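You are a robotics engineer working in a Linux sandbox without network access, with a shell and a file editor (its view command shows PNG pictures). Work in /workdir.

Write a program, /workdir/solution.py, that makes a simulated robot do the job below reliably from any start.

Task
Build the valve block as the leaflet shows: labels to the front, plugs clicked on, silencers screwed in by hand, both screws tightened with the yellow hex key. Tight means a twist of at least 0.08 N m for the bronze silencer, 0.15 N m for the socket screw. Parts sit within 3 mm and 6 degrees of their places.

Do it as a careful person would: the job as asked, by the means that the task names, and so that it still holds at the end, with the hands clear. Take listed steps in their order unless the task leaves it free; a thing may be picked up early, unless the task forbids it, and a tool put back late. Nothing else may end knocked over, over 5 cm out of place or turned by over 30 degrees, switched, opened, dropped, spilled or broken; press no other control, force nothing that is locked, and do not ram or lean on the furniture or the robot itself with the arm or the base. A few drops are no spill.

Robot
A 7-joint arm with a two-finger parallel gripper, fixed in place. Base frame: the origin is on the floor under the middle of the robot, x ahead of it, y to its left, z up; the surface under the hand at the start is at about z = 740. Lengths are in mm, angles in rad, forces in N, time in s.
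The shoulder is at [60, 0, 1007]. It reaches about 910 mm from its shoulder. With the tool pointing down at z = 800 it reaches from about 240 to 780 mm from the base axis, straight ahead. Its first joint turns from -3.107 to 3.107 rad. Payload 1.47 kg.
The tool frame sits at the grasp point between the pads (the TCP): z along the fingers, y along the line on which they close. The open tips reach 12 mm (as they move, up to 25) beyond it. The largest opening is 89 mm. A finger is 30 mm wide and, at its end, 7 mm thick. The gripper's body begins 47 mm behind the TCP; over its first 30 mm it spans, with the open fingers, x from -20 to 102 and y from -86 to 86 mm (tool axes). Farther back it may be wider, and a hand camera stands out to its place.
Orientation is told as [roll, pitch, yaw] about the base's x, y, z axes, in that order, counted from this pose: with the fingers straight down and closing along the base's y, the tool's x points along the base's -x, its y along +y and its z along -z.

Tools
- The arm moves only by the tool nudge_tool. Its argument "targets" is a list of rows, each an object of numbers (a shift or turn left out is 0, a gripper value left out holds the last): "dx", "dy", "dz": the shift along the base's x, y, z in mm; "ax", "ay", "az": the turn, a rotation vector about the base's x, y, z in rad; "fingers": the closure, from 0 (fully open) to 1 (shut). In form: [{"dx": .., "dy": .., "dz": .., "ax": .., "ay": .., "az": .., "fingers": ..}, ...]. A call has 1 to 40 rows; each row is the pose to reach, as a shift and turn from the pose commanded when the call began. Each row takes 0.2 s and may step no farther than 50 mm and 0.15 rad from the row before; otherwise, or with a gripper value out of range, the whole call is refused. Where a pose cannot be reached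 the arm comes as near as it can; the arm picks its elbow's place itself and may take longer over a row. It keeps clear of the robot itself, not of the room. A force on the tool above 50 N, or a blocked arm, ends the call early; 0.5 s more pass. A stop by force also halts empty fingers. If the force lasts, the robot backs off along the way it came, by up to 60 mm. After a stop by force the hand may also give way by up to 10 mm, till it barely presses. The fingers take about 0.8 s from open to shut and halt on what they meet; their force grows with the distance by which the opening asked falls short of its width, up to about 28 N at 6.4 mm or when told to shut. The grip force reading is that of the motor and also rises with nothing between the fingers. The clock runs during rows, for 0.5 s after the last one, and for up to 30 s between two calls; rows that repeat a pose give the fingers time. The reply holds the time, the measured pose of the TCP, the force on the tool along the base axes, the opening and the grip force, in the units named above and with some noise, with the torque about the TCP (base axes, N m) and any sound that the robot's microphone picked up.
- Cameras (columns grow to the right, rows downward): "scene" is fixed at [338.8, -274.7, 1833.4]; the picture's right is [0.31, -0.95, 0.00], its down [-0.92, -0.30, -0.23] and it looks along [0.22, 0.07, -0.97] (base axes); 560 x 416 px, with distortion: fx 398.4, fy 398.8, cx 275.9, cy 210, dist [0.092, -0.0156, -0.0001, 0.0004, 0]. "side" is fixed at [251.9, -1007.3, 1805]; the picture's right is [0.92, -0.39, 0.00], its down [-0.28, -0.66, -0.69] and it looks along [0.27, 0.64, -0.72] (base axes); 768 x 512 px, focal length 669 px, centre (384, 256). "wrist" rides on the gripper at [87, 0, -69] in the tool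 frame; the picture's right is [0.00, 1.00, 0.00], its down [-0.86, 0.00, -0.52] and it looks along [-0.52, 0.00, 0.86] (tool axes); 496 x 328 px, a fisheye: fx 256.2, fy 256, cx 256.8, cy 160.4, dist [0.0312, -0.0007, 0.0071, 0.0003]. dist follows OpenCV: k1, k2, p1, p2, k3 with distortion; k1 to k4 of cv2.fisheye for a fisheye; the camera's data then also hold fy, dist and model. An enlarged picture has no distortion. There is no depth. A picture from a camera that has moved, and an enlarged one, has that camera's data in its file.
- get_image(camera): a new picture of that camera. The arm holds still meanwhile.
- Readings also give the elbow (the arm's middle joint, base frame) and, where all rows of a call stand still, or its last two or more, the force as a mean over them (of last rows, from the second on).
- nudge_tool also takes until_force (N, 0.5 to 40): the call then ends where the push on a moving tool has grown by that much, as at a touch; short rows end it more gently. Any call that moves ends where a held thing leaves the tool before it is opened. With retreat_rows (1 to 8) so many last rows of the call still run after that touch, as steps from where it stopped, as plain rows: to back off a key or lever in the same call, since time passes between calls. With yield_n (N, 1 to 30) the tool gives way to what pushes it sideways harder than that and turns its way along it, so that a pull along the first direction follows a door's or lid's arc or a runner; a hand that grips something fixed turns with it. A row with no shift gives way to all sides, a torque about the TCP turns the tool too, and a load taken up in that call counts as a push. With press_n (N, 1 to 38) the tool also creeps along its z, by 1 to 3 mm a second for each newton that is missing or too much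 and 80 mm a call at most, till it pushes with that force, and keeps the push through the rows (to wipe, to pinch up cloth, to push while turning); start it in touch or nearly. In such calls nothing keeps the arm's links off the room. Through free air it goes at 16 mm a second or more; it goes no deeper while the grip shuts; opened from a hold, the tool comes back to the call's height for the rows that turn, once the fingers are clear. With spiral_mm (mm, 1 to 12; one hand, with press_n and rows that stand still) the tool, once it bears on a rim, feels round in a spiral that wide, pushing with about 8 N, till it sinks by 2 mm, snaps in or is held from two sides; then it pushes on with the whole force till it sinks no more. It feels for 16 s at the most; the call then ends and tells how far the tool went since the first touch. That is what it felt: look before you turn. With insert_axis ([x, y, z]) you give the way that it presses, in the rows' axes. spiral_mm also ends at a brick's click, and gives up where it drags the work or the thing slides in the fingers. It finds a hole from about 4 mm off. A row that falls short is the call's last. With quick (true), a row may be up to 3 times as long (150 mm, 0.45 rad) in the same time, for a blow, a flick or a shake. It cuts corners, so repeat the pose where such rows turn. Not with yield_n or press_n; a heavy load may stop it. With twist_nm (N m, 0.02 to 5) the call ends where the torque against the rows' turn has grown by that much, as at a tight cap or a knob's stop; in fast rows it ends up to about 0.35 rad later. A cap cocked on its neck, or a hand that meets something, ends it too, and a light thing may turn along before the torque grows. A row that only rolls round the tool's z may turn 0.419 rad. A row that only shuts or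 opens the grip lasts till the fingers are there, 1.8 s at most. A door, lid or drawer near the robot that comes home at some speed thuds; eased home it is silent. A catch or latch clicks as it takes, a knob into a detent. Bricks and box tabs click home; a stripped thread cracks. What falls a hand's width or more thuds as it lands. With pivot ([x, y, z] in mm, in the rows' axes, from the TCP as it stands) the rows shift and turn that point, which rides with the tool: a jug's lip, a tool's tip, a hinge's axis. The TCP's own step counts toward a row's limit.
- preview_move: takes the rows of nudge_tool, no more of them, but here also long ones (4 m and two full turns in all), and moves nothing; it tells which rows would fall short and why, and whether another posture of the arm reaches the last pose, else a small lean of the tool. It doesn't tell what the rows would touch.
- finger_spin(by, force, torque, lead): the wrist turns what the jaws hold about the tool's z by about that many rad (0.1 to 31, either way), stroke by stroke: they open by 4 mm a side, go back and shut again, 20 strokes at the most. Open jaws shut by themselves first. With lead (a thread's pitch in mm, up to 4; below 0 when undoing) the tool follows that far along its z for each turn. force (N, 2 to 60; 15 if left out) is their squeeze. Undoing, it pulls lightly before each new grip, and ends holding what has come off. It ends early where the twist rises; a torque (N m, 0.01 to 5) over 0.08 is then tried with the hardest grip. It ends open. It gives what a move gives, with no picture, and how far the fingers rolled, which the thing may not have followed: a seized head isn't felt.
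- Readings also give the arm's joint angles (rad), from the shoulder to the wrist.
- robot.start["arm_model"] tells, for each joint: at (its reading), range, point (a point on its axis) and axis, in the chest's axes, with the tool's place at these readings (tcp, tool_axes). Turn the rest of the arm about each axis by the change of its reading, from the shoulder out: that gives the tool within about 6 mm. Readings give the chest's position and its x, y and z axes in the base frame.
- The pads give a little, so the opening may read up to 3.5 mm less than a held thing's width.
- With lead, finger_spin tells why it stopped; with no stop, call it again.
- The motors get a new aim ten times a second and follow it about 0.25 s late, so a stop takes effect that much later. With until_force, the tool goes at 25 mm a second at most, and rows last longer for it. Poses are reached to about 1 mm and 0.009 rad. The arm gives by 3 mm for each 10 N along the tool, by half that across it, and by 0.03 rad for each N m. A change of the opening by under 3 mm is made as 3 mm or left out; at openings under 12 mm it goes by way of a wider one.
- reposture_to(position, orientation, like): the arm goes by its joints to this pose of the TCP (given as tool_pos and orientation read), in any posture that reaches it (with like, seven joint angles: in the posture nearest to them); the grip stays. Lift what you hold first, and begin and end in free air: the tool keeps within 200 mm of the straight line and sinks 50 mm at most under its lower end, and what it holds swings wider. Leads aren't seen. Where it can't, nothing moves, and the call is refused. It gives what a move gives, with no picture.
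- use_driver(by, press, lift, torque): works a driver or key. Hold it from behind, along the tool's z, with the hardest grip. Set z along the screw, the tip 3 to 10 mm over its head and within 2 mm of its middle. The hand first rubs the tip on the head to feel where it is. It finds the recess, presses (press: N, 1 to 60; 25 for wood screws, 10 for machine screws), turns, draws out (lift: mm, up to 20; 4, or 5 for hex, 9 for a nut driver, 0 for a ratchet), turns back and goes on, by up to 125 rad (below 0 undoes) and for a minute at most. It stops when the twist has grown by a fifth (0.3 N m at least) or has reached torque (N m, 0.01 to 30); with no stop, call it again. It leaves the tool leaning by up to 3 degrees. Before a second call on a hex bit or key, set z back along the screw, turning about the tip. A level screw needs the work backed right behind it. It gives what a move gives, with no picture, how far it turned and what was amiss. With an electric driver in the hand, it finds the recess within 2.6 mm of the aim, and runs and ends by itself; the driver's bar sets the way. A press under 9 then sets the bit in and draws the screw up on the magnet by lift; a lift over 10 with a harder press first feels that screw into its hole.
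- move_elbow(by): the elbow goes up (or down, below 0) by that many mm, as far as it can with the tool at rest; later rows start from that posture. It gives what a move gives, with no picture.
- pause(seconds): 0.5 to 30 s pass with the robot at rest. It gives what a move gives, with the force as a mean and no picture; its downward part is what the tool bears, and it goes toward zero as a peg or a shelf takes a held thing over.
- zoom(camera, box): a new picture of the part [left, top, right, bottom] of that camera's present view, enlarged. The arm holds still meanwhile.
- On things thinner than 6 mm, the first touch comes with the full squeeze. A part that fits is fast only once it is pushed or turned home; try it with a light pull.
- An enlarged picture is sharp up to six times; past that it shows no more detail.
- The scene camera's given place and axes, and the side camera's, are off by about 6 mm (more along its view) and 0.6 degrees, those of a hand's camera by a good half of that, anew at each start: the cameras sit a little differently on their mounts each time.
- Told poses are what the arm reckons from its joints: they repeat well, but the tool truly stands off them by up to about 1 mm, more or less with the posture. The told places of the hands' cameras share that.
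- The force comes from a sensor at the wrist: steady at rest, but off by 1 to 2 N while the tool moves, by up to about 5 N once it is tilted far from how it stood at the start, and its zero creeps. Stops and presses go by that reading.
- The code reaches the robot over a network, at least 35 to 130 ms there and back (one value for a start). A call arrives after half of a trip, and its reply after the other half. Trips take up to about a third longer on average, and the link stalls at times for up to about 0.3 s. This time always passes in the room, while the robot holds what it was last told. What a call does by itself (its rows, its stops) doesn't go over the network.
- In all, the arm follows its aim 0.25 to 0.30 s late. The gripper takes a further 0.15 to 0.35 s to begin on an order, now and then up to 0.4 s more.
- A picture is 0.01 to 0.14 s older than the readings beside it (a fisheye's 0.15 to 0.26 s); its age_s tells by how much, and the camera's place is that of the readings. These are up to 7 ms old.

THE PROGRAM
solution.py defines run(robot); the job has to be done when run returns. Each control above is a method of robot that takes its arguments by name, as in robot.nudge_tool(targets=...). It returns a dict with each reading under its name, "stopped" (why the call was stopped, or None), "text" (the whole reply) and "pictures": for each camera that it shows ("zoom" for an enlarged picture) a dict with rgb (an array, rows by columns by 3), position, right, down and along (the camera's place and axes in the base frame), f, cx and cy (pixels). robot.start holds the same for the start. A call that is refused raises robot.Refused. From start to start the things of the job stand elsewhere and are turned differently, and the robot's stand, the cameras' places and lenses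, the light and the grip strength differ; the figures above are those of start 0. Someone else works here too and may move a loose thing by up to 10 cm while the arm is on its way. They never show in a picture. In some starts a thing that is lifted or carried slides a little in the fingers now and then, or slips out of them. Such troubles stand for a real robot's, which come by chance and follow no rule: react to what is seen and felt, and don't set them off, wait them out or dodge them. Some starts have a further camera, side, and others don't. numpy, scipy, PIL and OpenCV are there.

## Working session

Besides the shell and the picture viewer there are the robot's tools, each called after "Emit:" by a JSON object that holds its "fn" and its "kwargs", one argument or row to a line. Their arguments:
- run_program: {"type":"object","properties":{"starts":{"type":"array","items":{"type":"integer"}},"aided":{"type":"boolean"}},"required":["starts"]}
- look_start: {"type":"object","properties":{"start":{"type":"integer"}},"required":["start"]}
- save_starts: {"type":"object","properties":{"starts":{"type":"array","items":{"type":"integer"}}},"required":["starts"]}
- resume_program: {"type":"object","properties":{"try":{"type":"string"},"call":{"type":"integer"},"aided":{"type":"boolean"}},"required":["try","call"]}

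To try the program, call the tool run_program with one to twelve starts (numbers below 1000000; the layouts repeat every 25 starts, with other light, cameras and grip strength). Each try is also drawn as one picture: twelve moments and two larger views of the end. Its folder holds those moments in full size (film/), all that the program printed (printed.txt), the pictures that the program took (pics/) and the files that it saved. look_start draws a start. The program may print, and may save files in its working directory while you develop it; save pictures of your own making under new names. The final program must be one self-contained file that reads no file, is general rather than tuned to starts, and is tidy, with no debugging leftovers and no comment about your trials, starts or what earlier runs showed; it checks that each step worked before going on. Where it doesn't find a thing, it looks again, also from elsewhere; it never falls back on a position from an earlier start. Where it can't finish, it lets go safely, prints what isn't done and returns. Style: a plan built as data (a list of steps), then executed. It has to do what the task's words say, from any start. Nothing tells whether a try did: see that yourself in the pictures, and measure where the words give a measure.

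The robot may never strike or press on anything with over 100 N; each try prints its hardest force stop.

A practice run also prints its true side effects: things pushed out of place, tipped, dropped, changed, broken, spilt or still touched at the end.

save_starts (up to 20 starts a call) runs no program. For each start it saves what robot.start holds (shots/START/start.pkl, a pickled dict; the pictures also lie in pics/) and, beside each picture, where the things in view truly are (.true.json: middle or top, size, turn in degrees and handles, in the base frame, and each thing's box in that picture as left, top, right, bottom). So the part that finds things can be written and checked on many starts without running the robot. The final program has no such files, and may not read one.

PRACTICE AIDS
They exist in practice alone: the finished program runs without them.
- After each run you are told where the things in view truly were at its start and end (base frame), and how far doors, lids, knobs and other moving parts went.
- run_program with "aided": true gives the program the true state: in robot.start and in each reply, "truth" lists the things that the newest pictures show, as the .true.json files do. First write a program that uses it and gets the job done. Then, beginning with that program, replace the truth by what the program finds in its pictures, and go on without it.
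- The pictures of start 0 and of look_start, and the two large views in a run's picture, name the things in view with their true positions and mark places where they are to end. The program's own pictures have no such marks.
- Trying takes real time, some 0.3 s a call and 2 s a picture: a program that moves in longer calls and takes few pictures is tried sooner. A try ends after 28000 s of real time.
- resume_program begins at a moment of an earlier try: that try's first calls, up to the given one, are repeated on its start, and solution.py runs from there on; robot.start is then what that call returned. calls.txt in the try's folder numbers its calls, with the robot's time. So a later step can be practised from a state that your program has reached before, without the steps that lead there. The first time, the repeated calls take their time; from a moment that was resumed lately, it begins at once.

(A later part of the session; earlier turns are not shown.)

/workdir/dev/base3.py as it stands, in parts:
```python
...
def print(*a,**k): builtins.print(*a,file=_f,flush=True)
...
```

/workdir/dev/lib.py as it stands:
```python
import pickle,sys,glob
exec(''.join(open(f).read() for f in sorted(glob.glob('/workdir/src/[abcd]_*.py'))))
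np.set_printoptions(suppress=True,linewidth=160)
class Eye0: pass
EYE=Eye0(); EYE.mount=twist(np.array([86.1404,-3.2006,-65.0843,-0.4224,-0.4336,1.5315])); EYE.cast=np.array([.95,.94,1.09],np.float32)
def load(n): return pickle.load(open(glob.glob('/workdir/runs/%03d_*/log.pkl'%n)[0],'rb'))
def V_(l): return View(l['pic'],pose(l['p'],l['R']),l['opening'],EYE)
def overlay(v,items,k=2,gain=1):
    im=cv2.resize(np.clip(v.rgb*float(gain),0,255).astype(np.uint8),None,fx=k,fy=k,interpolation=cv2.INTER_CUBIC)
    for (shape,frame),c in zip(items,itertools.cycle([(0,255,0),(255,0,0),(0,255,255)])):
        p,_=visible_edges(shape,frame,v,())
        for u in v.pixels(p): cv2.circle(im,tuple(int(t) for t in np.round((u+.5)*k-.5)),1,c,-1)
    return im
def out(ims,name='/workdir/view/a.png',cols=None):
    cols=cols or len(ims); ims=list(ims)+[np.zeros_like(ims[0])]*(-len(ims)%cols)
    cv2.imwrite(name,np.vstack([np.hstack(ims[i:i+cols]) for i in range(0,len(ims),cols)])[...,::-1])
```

Emit:
{"fn": "run_program", "kwargs": {
  "starts": [0,1,2,3,4,5,6,7,8,9,10,11],
  "aided": true
}}

```text
start 0: the program ran to its end; ended at 33 s after 27 calls; force stops 0; side effects: none; picture: runs/019_start0/film.png
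truly, at the start (base frame, mm): air valve middle [752.0, 191.0, 760.0], turned -117.0 degrees; air valve middle [770.0, 118.0, 760.0], turned -109.0 degrees; air valve middle [658.0, 73.0, 760.0], turned -76.0 degrees; blanking block middle [676.0, 314.0, 757.0], turned 173.0 degrees; clamp bar middle [390.0, -218.0, 747.0], turned 39.0 degrees; indicator plug middle [536.0, 89.0, 749.0], turned 167.0 degrees; indicator plug middle [698.0, 125.0, 753.0], turned -64.0 degrees; indicator plug middle [645.0, 10.0, 753.0], turned -99.0 degrees; bronze silencer middle [554.0, -422.0, 778.0], turned -101.0 degrees; socket screw middle [538.0, -505.0, 761.0], turned -101.0 degrees; bronze silencer middle [546.0, -463.0, 778.0], turned -101.0 degrees; socket screw middle [531.0, -546.0, 761.0], turned -101.0 degrees
truly, at the end (base frame, mm): air valve middle [752.0, 191.0, 760.0], turned -117.0 degrees; air valve middle [770.0, 118.0, 760.0], turned -109.0 degrees; air valve middle [658.0, 73.0, 760.0], turned -76.0 degrees; blanking block middle [676.0, 314.0, 757.0], turned 173.0 degrees; clamp bar middle [390.0, -218.0, 747.0], turned 39.0 degrees; indicator plug middle [536.0, 89.0, 749.0], turned 167.0 degrees; indicator plug middle [698.0, 125.0, 753.0], turned -64.0 degrees; indicator plug middle [645.0, 10.0, 753.0], turned -99.0 degrees; bronze silencer middle [554.0, -422.0, 778.0], turned -101.0 degrees; socket screw middle [538.0, -505.0, 761.0], turned -101.0 degrees; bronze silencer middle [546.0, -463.0, 778.0], turned -101.0 degrees; socket screw middle [531.0, -546.0, 761.0], turned -101.0 degrees

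start 1: the program ran to its end; ended at 31 s after 27 calls; force stops 0; side effects: none; picture: runs/019_start1/film.png
truly, at the start (base frame, mm): air valve middle [646.0, 142.0, 760.0], turned 2.0 degrees; air valve middle [666.0, 202.0, 760.0], turned -108.0 degrees; air valve middle [713.0, 131.0, 760.0], turned -57.0 degrees; blanking block middle [655.0, 314.0, 757.0], turned -142.0 degrees; clamp bar middle [402.0, -97.0, 747.0], turned -42.0 degrees; indicator plug middle [722.0, 284.0, 753.0], turned -64.0 degrees; indicator plug middle [585.0, 204.0, 749.0], turned 156.0 degrees; indicator plug middle [539.0, 39.0, 753.0], turned -124.0 degrees; bronze silencer middle [530.0, -317.0, 778.0], turned -107.0 degrees; socket screw middle [505.0, -398.0, 761.0], turned -107.0 degrees; bronze silencer middle [518.0, -357.0, 778.0], turned -107.0 degrees; socket screw middle [493.0, -438.0, 761.0], turned -107.0 degrees
truly, at the end (base frame, mm): air valve middle [646.0, 142.0, 760.0], turned 2.0 degrees; air valve middle [666.0, 202.0, 760.0], turned -108.0 degrees; air valve middle [713.0, 131.0, 760.0], turned -57.0 degrees; blanking block middle [655.0, 314.0, 757.0], turned -142.0 degrees; clamp bar middle [402.0, -97.0, 747.0], turned -42.0 degrees; indicator plug middle [722.0, 284.0, 753.0], turned -64.0 degrees; indicator plug middle [585.0, 204.0, 749.0], turned 156.0 degrees; indicator plug middle [539.0, 39.0, 753.0], turned -124.0 degrees; bronze silencer middle [530.0, -317.0, 778.0], turned -107.0 degrees; socket screw middle [505.0, -398.0, 761.0], turned -107.0 degrees; bronze silencer middle [518.0, -357.0, 778.0], turned -107.0 degrees; socket screw middle [493.0, -438.0, 761.0], turned -107.0 degrees; t-handle hex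 key middle [662.0, -310.0, 801.0], turned -90.0 degrees; leaflet middle [876.0, -37.0, 873.0], turned -96.0 degrees; key holder middle [662.0, -310.0, 766.0], turned -90.0 degrees

start 2: the program ran to its end; ended at 37 s after 27 calls; force stops 0; side effects: none; picture: runs/019_start2/film.png
truly, at the start (base frame, mm): air valve middle [683.0, 392.0, 760.0], turned -85.0 degrees; air valve middle [688.0, 276.0, 760.0], turned -123.0 degrees; air valve middle [739.0, 182.0, 760.0], turned -49.0 degrees; blanking block middle [566.0, 467.0, 757.0], turned 120.0 degrees; clamp bar middle [415.0, -136.0, 747.0], turned 30.0 degrees; indicator plug middle [525.0, 206.0, 749.0], turned 28.0 degrees; indicator plug middle [666.0, 221.0, 753.0], turned -99.0 degrees; indicator plug middle [501.0, 127.0, 753.0], turned -98.0 degrees; bronze silencer middle [578.0, -191.0, 778.0], turned -77.0 degrees; socket screw middle [597.0, -273.0, 761.0], turned -77.0 degrees; bronze silencer middle [588.0, -232.0, 778.0], turned -77.0 degrees; socket screw middle [606.0, -314.0, 761.0], turned -77.0 degrees
truly, at the end (base frame, mm): air valve middle [683.0, 392.0, 760.0], turned -85.0 degrees; air valve middle [688.0, 276.0, 760.0], turned -123.0 degrees; air valve middle [739.0, 182.0, 760.0], turned -49.0 degrees; blanking block middle [566.0, 467.0, 757.0], turned 120.0 degrees; clamp bar middle [415.0, -136.0, 747.0], turned 30.0 degrees; indicator plug middle [525.0, 206.0, 749.0], turned 28.0 degrees; indicator plug middle [666.0, 221.0, 753.0], turned -99.0 degrees; indicator plug middle [501.0, 127.0, 753.0], turned -98.0 degrees; bronze silencer middle [578.0, -191.0, 778.0], turned -77.0 degrees; socket screw middle [597.0, -273.0, 761.0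], turned -77.0 degrees; bronze silencer middle [588.0, -232.0, 778.0], turned -77.0 degrees; socket screw middle [606.0, -314.0, 761.0], turned -77.0 degrees; t-handle hex key middle [696.0, -216.0, 801.0], turned -111.0 degrees; key holder middle [696.0, -216.0, 766.0], turned -111.0 degrees; parts holder middle [592.0, -253.0, 753.0], turned -77.0 degrees; leaflet middle [898.0, -67.0, 873.0], turned -86.0 degrees

start 3: the program ran to its end; ended at 37 s after 27 calls; force stops 0; side effects: none; picture: runs/019_start3/film.png
truly, at the start (base frame, mm): air valve middle [712.0, 275.0, 760.0], turned 81.0 degrees; air valve middle [660.0, 139.0, 760.0], turned -71.0 degrees; air valve middle [721.0, 94.0, 760.0], turned -89.0 degrees; blanking block middle [574.0, 289.0, 757.0], turned -7.0 degrees; clamp bar middle [433.0, -122.0, 747.0], turned 62.0 degrees; indicator plug middle [550.0, 186.0, 753.0], turned -109.0 degrees; indicator plug middle [603.0, 183.0, 753.0], turned -80.0 degrees; indicator plug middle [522.0, -12.0, 749.0], turned -19.0 degrees; bronze silencer middle [524.0, -375.0, 778.0], turned -55.0 degrees; socket screw middle [571.0, -444.0, 761.0], turned -55.0 degrees; bronze silencer middle [547.0, -409.0, 778.0], turned -55.0 degrees; socket screw middle [595.0, -479.0, 761.0], turned -55.0 degrees; parts holder middle [559.0, -427.0, 753.0], turned -55.0 degrees; t-handle hex key middle [735.0, -366.0, 801.0], turned -108.0 degrees; key holder middle [735.0, -366.0, 766.0], turned -108.0 degrees
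truly, at the end (base frame, mm): air valve middle [712.0, 275.0, 760.0], turned 81.0 degrees; air valve middle [660.0, 139.0, 760.0], turned -71.0 degrees; air valve middle [721.0, 94.0, 760.0], turned -89.0 degrees; blanking block middle [574.0, 289.0, 757.0], turned -7.0 degrees; clamp bar middle [433.0, -122.0, 747.0], turned 62.0 degrees; indicator plug middle [550.0, 186.0, 753.0], turned -109.0 degrees; indicator plug middle [603.0, 183.0, 753.0], turned -80.0 degrees; indicator plug middle [522.0, -12.0, 749.0], turned -19.0 degrees; bronze silencer middle [524.0, -375.0, 778.0], turned -55.0 degrees; socket screw middle [571.0, -444.0, 761.0], turned -55.0 degrees; bronze silencer middle [547.0, -409.0, 778.0], turned -55.0 degrees; socket screw middle [595.0, -479.0, 761.0], turned -55.0 degrees; leaflet middle [881.0, -18.0, 873.0], turned -91.0 degrees; t-handle hex key middle [735.0, -366.0, 801.0], turned -108.0 degrees

start 4: the program ran to its end; ended at 35 s after 27 calls; force stops 0; side effects: none; picture: runs/019_start4/film.png
truly, at the start (base frame, mm): air valve middle [770.0, 155.0, 760.0], turned -122.0 degrees; air valve middle [742.0, 206.0, 760.0], turned -85.0 degrees; air valve middle [664.0, 128.0, 760.0], turned -83.0 degrees; blanking block middle [522.0, 238.0, 757.0], turned -63.0 degrees; clamp bar middle [452.0, -20.0, 747.0], turned -69.0 degrees; indicator plug middle [540.0, 179.0, 749.0], turned 170.0 degrees; indicator plug middle [613.0, 213.0, 753.0], turned -114.0 degrees; indicator plug middle [699.0, 168.0, 753.0], turned -88.0 degrees; bronze silencer middle [534.0, -212.0, 778.0], turned -55.0 degrees; socket screw middle [582.0, -281.0, 761.0], turned -55.0 degrees; bronze silencer middle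 [558.0, -247.0, 778.0], turned -55.0 degrees; socket screw middle [606.0, -315.0, 761.0], turned -55.0 degrees; parts holder middle [570.0, -264.0, 753.0], turned -55.0 degrees
truly, at the end (base frame, mm): air valve middle [770.0, 155.0, 760.0], turned -122.0 degrees; air valve middle [742.0, 206.0, 760.0], turned -85.0 degrees; air valve middle [664.0, 128.0, 760.0], turned -83.0 degrees; blanking block middle [522.0, 238.0, 757.0], turned -63.0 degrees; clamp bar middle [452.0, -20.0, 747.0], turned -69.0 degrees; indicator plug middle [540.0, 179.0, 749.0], turned 170.0 degrees; indicator plug middle [613.0, 213.0, 753.0], turned -114.0 degrees; indicator plug middle [699.0, 168.0, 753.0], turned -88.0 degrees; bronze silencer middle [534.0, -212.0, 778.0], turned -55.0 degrees; socket screw middle [582.0, -281.0, 761.0], turned -55.0 degrees; bronze silencer middle [558.0, -247.0, 778.0], turned -55.0 degrees; socket screw middle [606.0, -315.0, 761.0], turned -55.0 degrees; t-handle hex key middle [711.0, -273.0, 801.0], turned -69.0 degrees; parts holder middle [570.0, -264.0, 753.0], turned -55.0 degrees; key holder middle [711.0, -273.0, 766.0], turned -69.0 degrees; leaflet middle [885.0, -147.0, 873.0], turned -91.0 degrees

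start 5: the program ran to its end; ended at 38 s after 27 calls; force stops 0; side effects: none; picture: runs/019_start5/film.png
truly, at the start (base frame, mm): air valve middle [750.0, 154.0, 760.0], turned -98.0 degrees; air valve middle [689.0, 100.0, 760.0], turned -96.0 degrees; air valve middle [756.0, -14.0, 760.0], turned -145.0 degrees; blanking block middle [757.0, 214.0, 757.0], turned -57.0 degrees; clamp bar middle [440.0, -177.0, 747.0], turned -98.0 degrees; indicator plug middle [586.0, 155.0, 753.0], turned -41.0 degrees; indicator plug middle [520.0, 53.0, 753.0], turned -64.0 degrees; indicator plug middle [730.0, -95.0, 753.0], turned -130.0 degrees; bronze silencer middle [569.0, -376.0, 778.0], turned -114.0 degrees; socket screw middle [535.0, -452.0, 761.0], turned -114.0 degrees; bronze silencer middle [552.0, -414.0, 778.0], turned -114.0 degrees; socket screw middle [518.0, -491.0, 761.0], turned -114.0 degrees; parts holder middle [544.0, -433.0, 753.0], turned -114.0 degrees; t-handle hex key middle [702.0, -379.0, 801.0], turned -90.0 degrees
truly, at the end (base frame, mm): air valve middle [750.0, 154.0, 760.0], turned -98.0 degrees; air valve middle [689.0, 100.0, 760.0], turned -96.0 degrees; air valve middle [756.0, -14.0, 760.0], turned -145.0 degrees; blanking block middle [757.0, 214.0, 757.0], turned -57.0 degrees; clamp bar middle [440.0, -177.0, 747.0], turned -98.0 degrees; indicator plug middle [586.0, 155.0, 753.0], turned -41.0 degrees; indicator plug middle [520.0, 53.0, 753.0], turned -64.0 degrees; indicator plug middle [730.0, -95.0, 753.0], turned -130.0 degrees; bronze silencer middle [569.0, -376.0, 778.0], turned -114.0 degrees; socket screw middle [535.0, -452.0, 761.0], turned -114.0 degrees; bronze silencer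 middle [552.0, -414.0, 778.0], turned -114.0 degrees; socket screw middle [518.0, -491.0, 761.0], turned -114.0 degrees; t-handle hex key middle [702.0, -379.0, 801.0], turned -90.0 degrees; leaflet middle [912.0, -114.0, 873.0], turned -86.0 degrees

start 6: the program ran to its end; ended at 32 s after 27 calls; force stops 0; side effects: none; picture: runs/019_start6/film.png
truly, at the start (base frame, mm): air valve middle [658.0, 229.0, 760.0], turned -126.0 degrees; air valve middle [658.0, 172.0, 760.0], turned -97.0 degrees; air valve middle [732.0, 95.0, 760.0], turned -88.0 degrees; blanking block middle [609.0, 337.0, 757.0], turned 27.0 degrees; clamp bar middle [439.0, -105.0, 747.0], turned -47.0 degrees; indicator plug middle [505.0, 100.0, 749.0], turned 108.0 degrees; indicator plug middle [571.0, 131.0, 749.0], turned -17.0 degrees; indicator plug middle [470.0, 5.0, 753.0], turned -103.0 degrees; bronze silencer middle [511.0, -330.0, 778.0], turned -118.0 degrees; socket screw middle [472.0, -404.0, 761.0], turned -118.0 degrees; bronze silencer middle [491.0, -367.0, 778.0], turned -118.0 degrees; socket screw middle [452.0, -441.0, 761.0], turned -118.0 degrees
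truly, at the end (base frame, mm): air valve middle [658.0, 229.0, 760.0], turned -126.0 degrees; air valve middle [658.0, 172.0, 760.0], turned -97.0 degrees; air valve middle [732.0, 95.0, 760.0], turned -88.0 degrees; blanking block middle [609.0, 337.0, 757.0], turned 27.0 degrees; clamp bar middle [439.0, -105.0, 747.0], turned -47.0 degrees; indicator plug middle [505.0, 100.0, 749.0], turned 108.0 degrees; indicator plug middle [571.0, 131.0, 749.0], turned -17.0 degrees; indicator plug middle [470.0, 5.0, 753.0], turned -103.0 degrees; bronze silencer middle [511.0, -330.0, 778.0], turned -118.0 degrees; socket screw middle [472.0, -404.0, 761.0], turned -118.0 degrees; bronze silencer middle [491.0, -367.0, 778.0], turned -118.0 degrees; socket screw middle [452.0, -441.0, 761.0], turned -118.0 degrees; t-handle hex key middle [614.0, -346.0, 801.0], turned -127.0 degrees; leaflet middle [864.0, -196.0, 873.0], turned -105.0 degrees; key holder middle [614.0, -346.0, 766.0], turned -127.0 degrees

start 7: the program ran to its end; ended at 30 s after 27 calls; force stops 0; side effects: none; picture: runs/019_start7/film.png
truly, at the start (base frame, mm): air valve middle [657.0, 336.0, 760.0], turned -96.0 degrees; air valve middle [700.0, 290.0, 760.0], turned -89.0 degrees; air valve middle [670.0, 212.0, 760.0], turned 32.0 degrees; blanking block middle [646.0, 456.0, 757.0], turned 89.0 degrees; clamp bar middle [463.0, 30.0, 747.0], turned 44.0 degrees; indicator plug middle [728.0, 357.0, 753.0], turned -61.0 degrees; indicator plug middle [468.0, 165.0, 753.0], turned -83.0 degrees; indicator plug middle [548.0, 163.0, 753.0], turned -99.0 degrees; bronze silencer middle [484.0, -173.0, 778.0], turned -75.0 degrees; socket screw middle [505.0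, -254.0, 761.0], turned -75.0 degrees; bronze silencer middle [495.0, -213.0, 778.0], turned -75.0 degrees; socket screw middle [516.0, -295.0, 761.0], turned -75.0 degrees
truly, at the end (base frame, mm): air valve middle [657.0, 336.0, 760.0], turned -96.0 degrees; air valve middle [700.0, 290.0, 760.0], turned -89.0 degrees; air valve middle [670.0, 212.0, 760.0], turned 32.0 degrees; blanking block middle [646.0, 456.0, 757.0], turned 89.0 degrees; clamp bar middle [463.0, 30.0, 747.0], turned 44.0 degrees; indicator plug middle [728.0, 357.0, 753.0], turned -61.0 degrees; indicator plug middle [468.0, 165.0, 753.0], turned -83.0 degrees; indicator plug middle [548.0, 163.0, 753.0], turned -99.0 degrees; bronze silencer middle [484.0, -173.0, 778.0], turned -75.0 degrees; socket screw middle [505.0, -254.0, 761.0], turned -75.0 degrees; bronze silencer middle [495.0, -213.0, 778.0], turned -75.0 degrees; socket screw middle [516.0, -295.0, 761.0], turned -75.0 degrees; t-handle hex key middle [629.0, -183.0, 801.0], turned -104.0 degrees; key holder middle [629.0, -183.0, 766.0], turned -104.0 degrees; parts holder middle [500.0, -234.0, 753.0], turned -75.0 degrees

start 8: the program ran to its end; ended at 34 s after 27 calls; force stops 0; side effects: none; picture: runs/019_start8/film.png
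truly, at the start (base frame, mm): air valve middle [716.0, 289.0, 760.0], turned 124.0 degrees; air valve middle [791.0, 197.0, 760.0], turned -74.0 degrees; air valve middle [781.0, 122.0, 760.0], turned -99.0 degrees; blanking block middle [637.0, 380.0, 757.0], turned 146.0 degrees; clamp bar middle [432.0, -31.0, 747.0], turned 40.0 degrees; indicator plug middle [530.0, 207.0, 753.0], turned -106.0 degrees; indicator plug middle [509.0, 98.0, 753.0], turned -75.0 degrees; indicator plug middle [585.0, 136.0, 753.0], turned -94.0 degrees; bronze silencer middle [603.0, -321.0, 778.0], turned -106.0 degrees; socket screw middle [579.0, -401.0, 761.0], turned -106.0 degrees; bronze silencer middle [591.0, -361.0, 778.0], turned -106.0 degrees; socket screw middle [567.0, -442.0, 761.0], turned -106.0 degrees
truly, at the end (base frame, mm): air valve middle [716.0, 289.0, 760.0], turned 124.0 degrees; air valve middle [791.0, 197.0, 760.0], turned -74.0 degrees; air valve middle [781.0, 122.0, 760.0], turned -99.0 degrees; blanking block middle [637.0, 380.0, 757.0], turned 146.0 degrees; clamp bar middle [432.0, -31.0, 747.0], turned 40.0 degrees; indicator plug middle [530.0, 207.0, 753.0], turned -106.0 degrees; indicator plug middle [509.0, 98.0, 753.0], turned -75.0 degrees; indicator plug middle [585.0, 136.0, 753.0], turned -94.0 degrees; bronze silencer middle [603.0, -321.0, 778.0], turned -106.0 degrees; socket screw middle [579.0, -401.0, 761.0], turned -106.0 degrees; bronze silencer middle [591.0, -361.0, 778.0], turned -106.0 degrees; socket screw middle [567.0, -442.0, 761.0], turned -106.0 degrees; t-handle hex key middle [711.0, -305.0, 801.0], turned -96.0 degrees; leaflet middle [887.0, -141.0, 873.0], turned -82.0 degrees; key holder middle [711.0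, -305.0, 766.0], turned -96.0 degrees

start 9: the program ran to its end; ended at 32 s after 27 calls; force stops 0; side effects: none; picture: runs/019_start9/film.png
truly, at the start (base frame, mm): air valve middle [757.0, 340.0, 760.0], turned -74.0 degrees; air valve middle [695.0, 270.0, 760.0], turned -113.0 degrees; air valve middle [723.0, 169.0, 760.0], turned -91.0 degrees; blanking block middle [670.0, 368.0, 757.0], turned -9.0 degrees; clamp bar middle [482.0, 246.0, 747.0], turned -139.0 degrees; indicator plug middle [592.0, 292.0, 753.0], turned -93.0 degrees; indicator plug middle [634.0, 227.0, 753.0], turned -58.0 degrees; indicator plug middle [501.0, 81.0, 753.0], turned -115.0 degrees; bronze silencer middle [537.0, -258.0, 778.0], turned -55.0 degrees; socket screw middle [585.0, -327.0, 761.0], turned -55.0 degrees; bronze silencer middle [561.0, -292.0, 778.0], turned -55.0 degrees; socket screw middle [609.0, -361.0, 761.0], turned -55.0 degrees
truly, at the end (base frame, mm): air valve middle [757.0, 340.0, 760.0], turned -74.0 degrees; air valve middle [695.0, 270.0, 760.0], turned -113.0 degrees; air valve middle [723.0, 169.0, 760.0], turned -91.0 degrees; blanking block middle [670.0, 368.0, 757.0], turned -9.0 degrees; clamp bar middle [482.0, 246.0, 747.0], turned -139.0 degrees; indicator plug middle [592.0, 292.0, 753.0], turned -93.0 degrees; indicator plug middle [634.0, 227.0, 753.0], turned -58.0 degrees; indicator plug middle [501.0, 81.0, 753.0], turned -115.0 degrees; bronze silencer middle [537.0, -258.0, 778.0], turned -55.0 degrees; socket screw middle [585.0, -327.0, 761.0], turned -55.0 degrees; bronze silencer middle [561.0, -292.0, 778.0], turned -55.0 degrees; socket screw middle [609.0, -361.0, 761.0],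 turned -55.0 degrees; t-handle hex key middle [725.0, -220.0, 801.0], turned -106.0 degrees; key holder middle [725.0, -220.0, 766.0], turned -106.0 degrees; parts holder middle [573.0, -310.0, 753.0], turned -55.0 degrees; leaflet middle [900.0, 58.0, 873.0], turned -97.0 degrees

start 10: the program ran to its end; ended at 31 s after 27 calls; force stops 0; side effects: none; picture: runs/019_start10/film.png
truly, at the start (base frame, mm): air valve middle [799.0, 184.0, 760.0], turned -112.0 degrees; air valve middle [786.0, 33.0, 760.0], turned -127.0 degrees; air valve middle [687.0, 127.0, 760.0], turned 121.0 degrees; blanking block middle [688.0, 258.0, 757.0], turned -97.0 degrees; clamp bar middle [430.0, -113.0, 747.0], turned 132.0 degrees; indicator plug middle [686.0, 213.0, 753.0], turned -67.0 degrees; indicator plug middle [654.0, 68.0, 749.0], turned -147.0 degrees; indicator plug middle [726.0, 48.0, 753.0], turned -67.0 degrees; bronze silencer middle [499.0, -326.0, 778.0], turned -74.0 degrees; socket screw middle [522.0, -407.0, 761.0], turned -74.0 degrees; bronze silencer middle [510.0, -366.0, 778.0], turned -74.0 degrees; socket screw middle [534.0, -447.0, 761.0], turned -74.0 degrees; t-handle hex key middle [625.0, -403.0, 801.0], turned -126.0 degrees; parts holder middle [516.0, -386.0, 753.0], turned -74.0 degrees; key holder middle [625.0, -403.0, 766.0], turned -126.0 degrees
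truly, at the end (base frame, mm): air valve middle [799.0, 184.0, 760.0], turned -112.0 degrees; air valve middle [786.0, 33.0, 760.0], turned -127.0 degrees; air valve middle [687.0, 127.0, 760.0], turned 121.0 degrees; blanking block middle [688.0, 258.0, 757.0], turned -97.0 degrees; clamp bar middle [430.0, -113.0, 747.0], turned 132.0 degrees; indicator plug middle [686.0, 213.0, 753.0], turned -67.0 degrees; indicator plug middle [654.0, 68.0, 749.0], turned -147.0 degrees; indicator plug middle [726.0, 48.0, 753.0], turned -67.0 degrees; bronze silencer middle [499.0, -326.0, 778.0], turned -74.0 degrees; socket screw middle [522.0, -407.0, 761.0], turned -74.0 degrees; bronze silencer middle [510.0, -366.0, 778.0], turned -74.0 degrees; socket screw middle [534.0, -447.0, 761.0], turned -74.0 degrees; leaflet middle [858.0, -224.0, 873.0], turned -88.0 degrees; t-handle hex key middle [625.0, -403.0, 801.0], turned -126.0 degrees

start 11: the program ran to its end; ended at 38 s after 27 calls; force stops 0; side effects: none; picture: runs/019_start11/film.png
truly, at the start (base frame, mm): air valve middle [800.0, 235.0, 760.0], turned -104.0 degrees; air valve middle [666.0, 238.0, 760.0], turned -94.0 degrees; air valve middle [695.0, 161.0, 760.0], turned -57.0 degrees; blanking block middle [538.0, 389.0, 757.0], turned 62.0 degrees; clamp bar middle [415.0, -46.0, 747.0], turned 122.0 degrees; indicator plug middle [503.0, 135.0, 749.0], turned 144.0 degrees; indicator plug middle [504.0, 196.0, 753.0], turned -74.0 degrees; indicator plug middle [560.0, 111.0, 753.0], turned -66.0 degrees; bronze silencer middle [528.0, -201.0, 778.0], turned -56.0 degrees; socket screw middle [576.0, -270.0, 761.0], turned -56.0 degrees; bronze silencer middle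 [552.0, -235.0, 778.0], turned -56.0 degrees; socket screw middle [599.0, -305.0, 761.0], turned -56.0 degrees; parts holder middle [564.0, -253.0, 753.0], turned -56.0 degrees; t-handle hex key middle [748.0, -351.0, 801.0], turned -100.0 degrees
truly, at the end (base frame, mm): air valve middle [800.0, 235.0, 760.0], turned -104.0 degrees; air valve middle [666.0, 238.0, 760.0], turned -94.0 degrees; air valve middle [695.0, 161.0, 760.0], turned -57.0 degrees; blanking block middle [538.0, 389.0, 757.0], turned 62.0 degrees; clamp bar middle [415.0, -46.0, 747.0], turned 122.0 degrees; indicator plug middle [503.0, 135.0, 749.0], turned 144.0 degrees; indicator plug middle [504.0, 196.0, 753.0], turned -74.0 degrees; indicator plug middle [560.0, 111.0, 753.0], turned -66.0 degrees; bronze silencer middle [528.0, -201.0, 778.0], turned -56.0 degrees; socket screw middle [576.0, -270.0, 761.0], turned -56.0 degrees; bronze silencer middle [552.0, -235.0, 778.0], turned -56.0 degrees; socket screw middle [599.0, -305.0, 761.0], turned -56.0 degrees; parts holder middle [564.0, -253.0, 753.0], turned -56.0 degrees; leaflet middle [896.0, -40.0, 873.0], turned -85.0 degrees; t-handle hex key middle [748.0, -351.0, 801.0], turned -100.0 degrees
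```

```bash
cd /workdir; ls -ld --time-style=full-iso solution.py runs/0[123]*/log.pkl | tail -16
```

```text
-rw-r--r-- 1 agent agent  5315807 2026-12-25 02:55:01.051598256 +0000 runs/016_start0/log.pkl
-rw-r--r-- 1 agent agent   738775 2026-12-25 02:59:50.939869607 +0000 runs/017_start0/log.pkl
-rw-r--r-- 1 agent agent   738775 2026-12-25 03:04:04.215789071 +0000 runs/018_start0/log.pkl
-rw-r--r-- 1 agent agent  6664431 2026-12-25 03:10:09.152534269 +0000 runs/019_start0/log.pkl
-rw-r--r-- 1 agent agent  6665543 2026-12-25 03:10:26.170721724 +0000 runs/019_start1/log.pkl
-rw-r--r-- 1 agent agent  6664978 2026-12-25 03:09:40.518389165 +0000 runs/019_start10/log.pkl
-rw-r--r-- 1 agent agent  6665262 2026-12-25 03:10:30.777535670 +0000 runs/019_start11/log.pkl
-rw-r--r-- 1 agent agent  6665957 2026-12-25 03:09:45.098575542 +0000 runs/019_start2/log.pkl
-rw-r--r-- 1 agent agent  6664848 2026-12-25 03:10:07.563817763 +0000 runs/019_start3/log.pkl
-rw-r--r-- 1 agent agent  6666078 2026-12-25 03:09:43.961659230 +0000 runs/019_start4/log.pkl
-rw-r--r-- 1 agent agent  6664987 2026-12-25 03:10:09.903842164 +0000 runs/019_start5/log.pkl
-rw-r--r-- 1 agent agent  6665398 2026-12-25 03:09:40.265050933 +0000 runs/019_start6/log.pkl
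-rw-r--r-- 1 agent agent  6665957 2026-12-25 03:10:26.133052610 +0000 runs/019_start7/log.pkl
-rw-r--r-- 1 agent agent  6665522 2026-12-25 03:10:10.019730917 +0000 runs/019_start8/log.pkl
-rw-r--r-- 1 agent agent  6665674 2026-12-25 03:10:25.238362530 +0000 runs/019_start9/log.pkl
-rw-r--r-- 1 agent agent    24761 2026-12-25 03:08:23.359623704 +0000 solution.py
```

```bash
cd /workdir; nproc; cat >> dev/lib.py <<'E'
def loads(n,s): return pickle.load(open('/workdir/runs/%03d_start%d/log.pkl'%(n,s),'rb'))
E
python - <<'E'
exec(open('/workdir/dev/lib.py').read())
ims=[cv2.resize(l['pic']['rgb'],None,fx=.75,fy=.75,interpolation=cv2.INTER_AREA) for s in (5,) for l in loads(19,s)]
ims+=[cv2.resize(loads(19,s)[i]['pic']['rgb'],None,fx=.75,fy=.75,interpolation=cv2.INTER_AREA) for s,i in zip((1,2,3,4,6,7,8,9,10,11,0),(4,3,4,3,4,3,4,3,4,3,4))]
out(ims,cols=5); print(loads(19,5)[0]['pic']['f'])
E
```

```text
2
350.7
```

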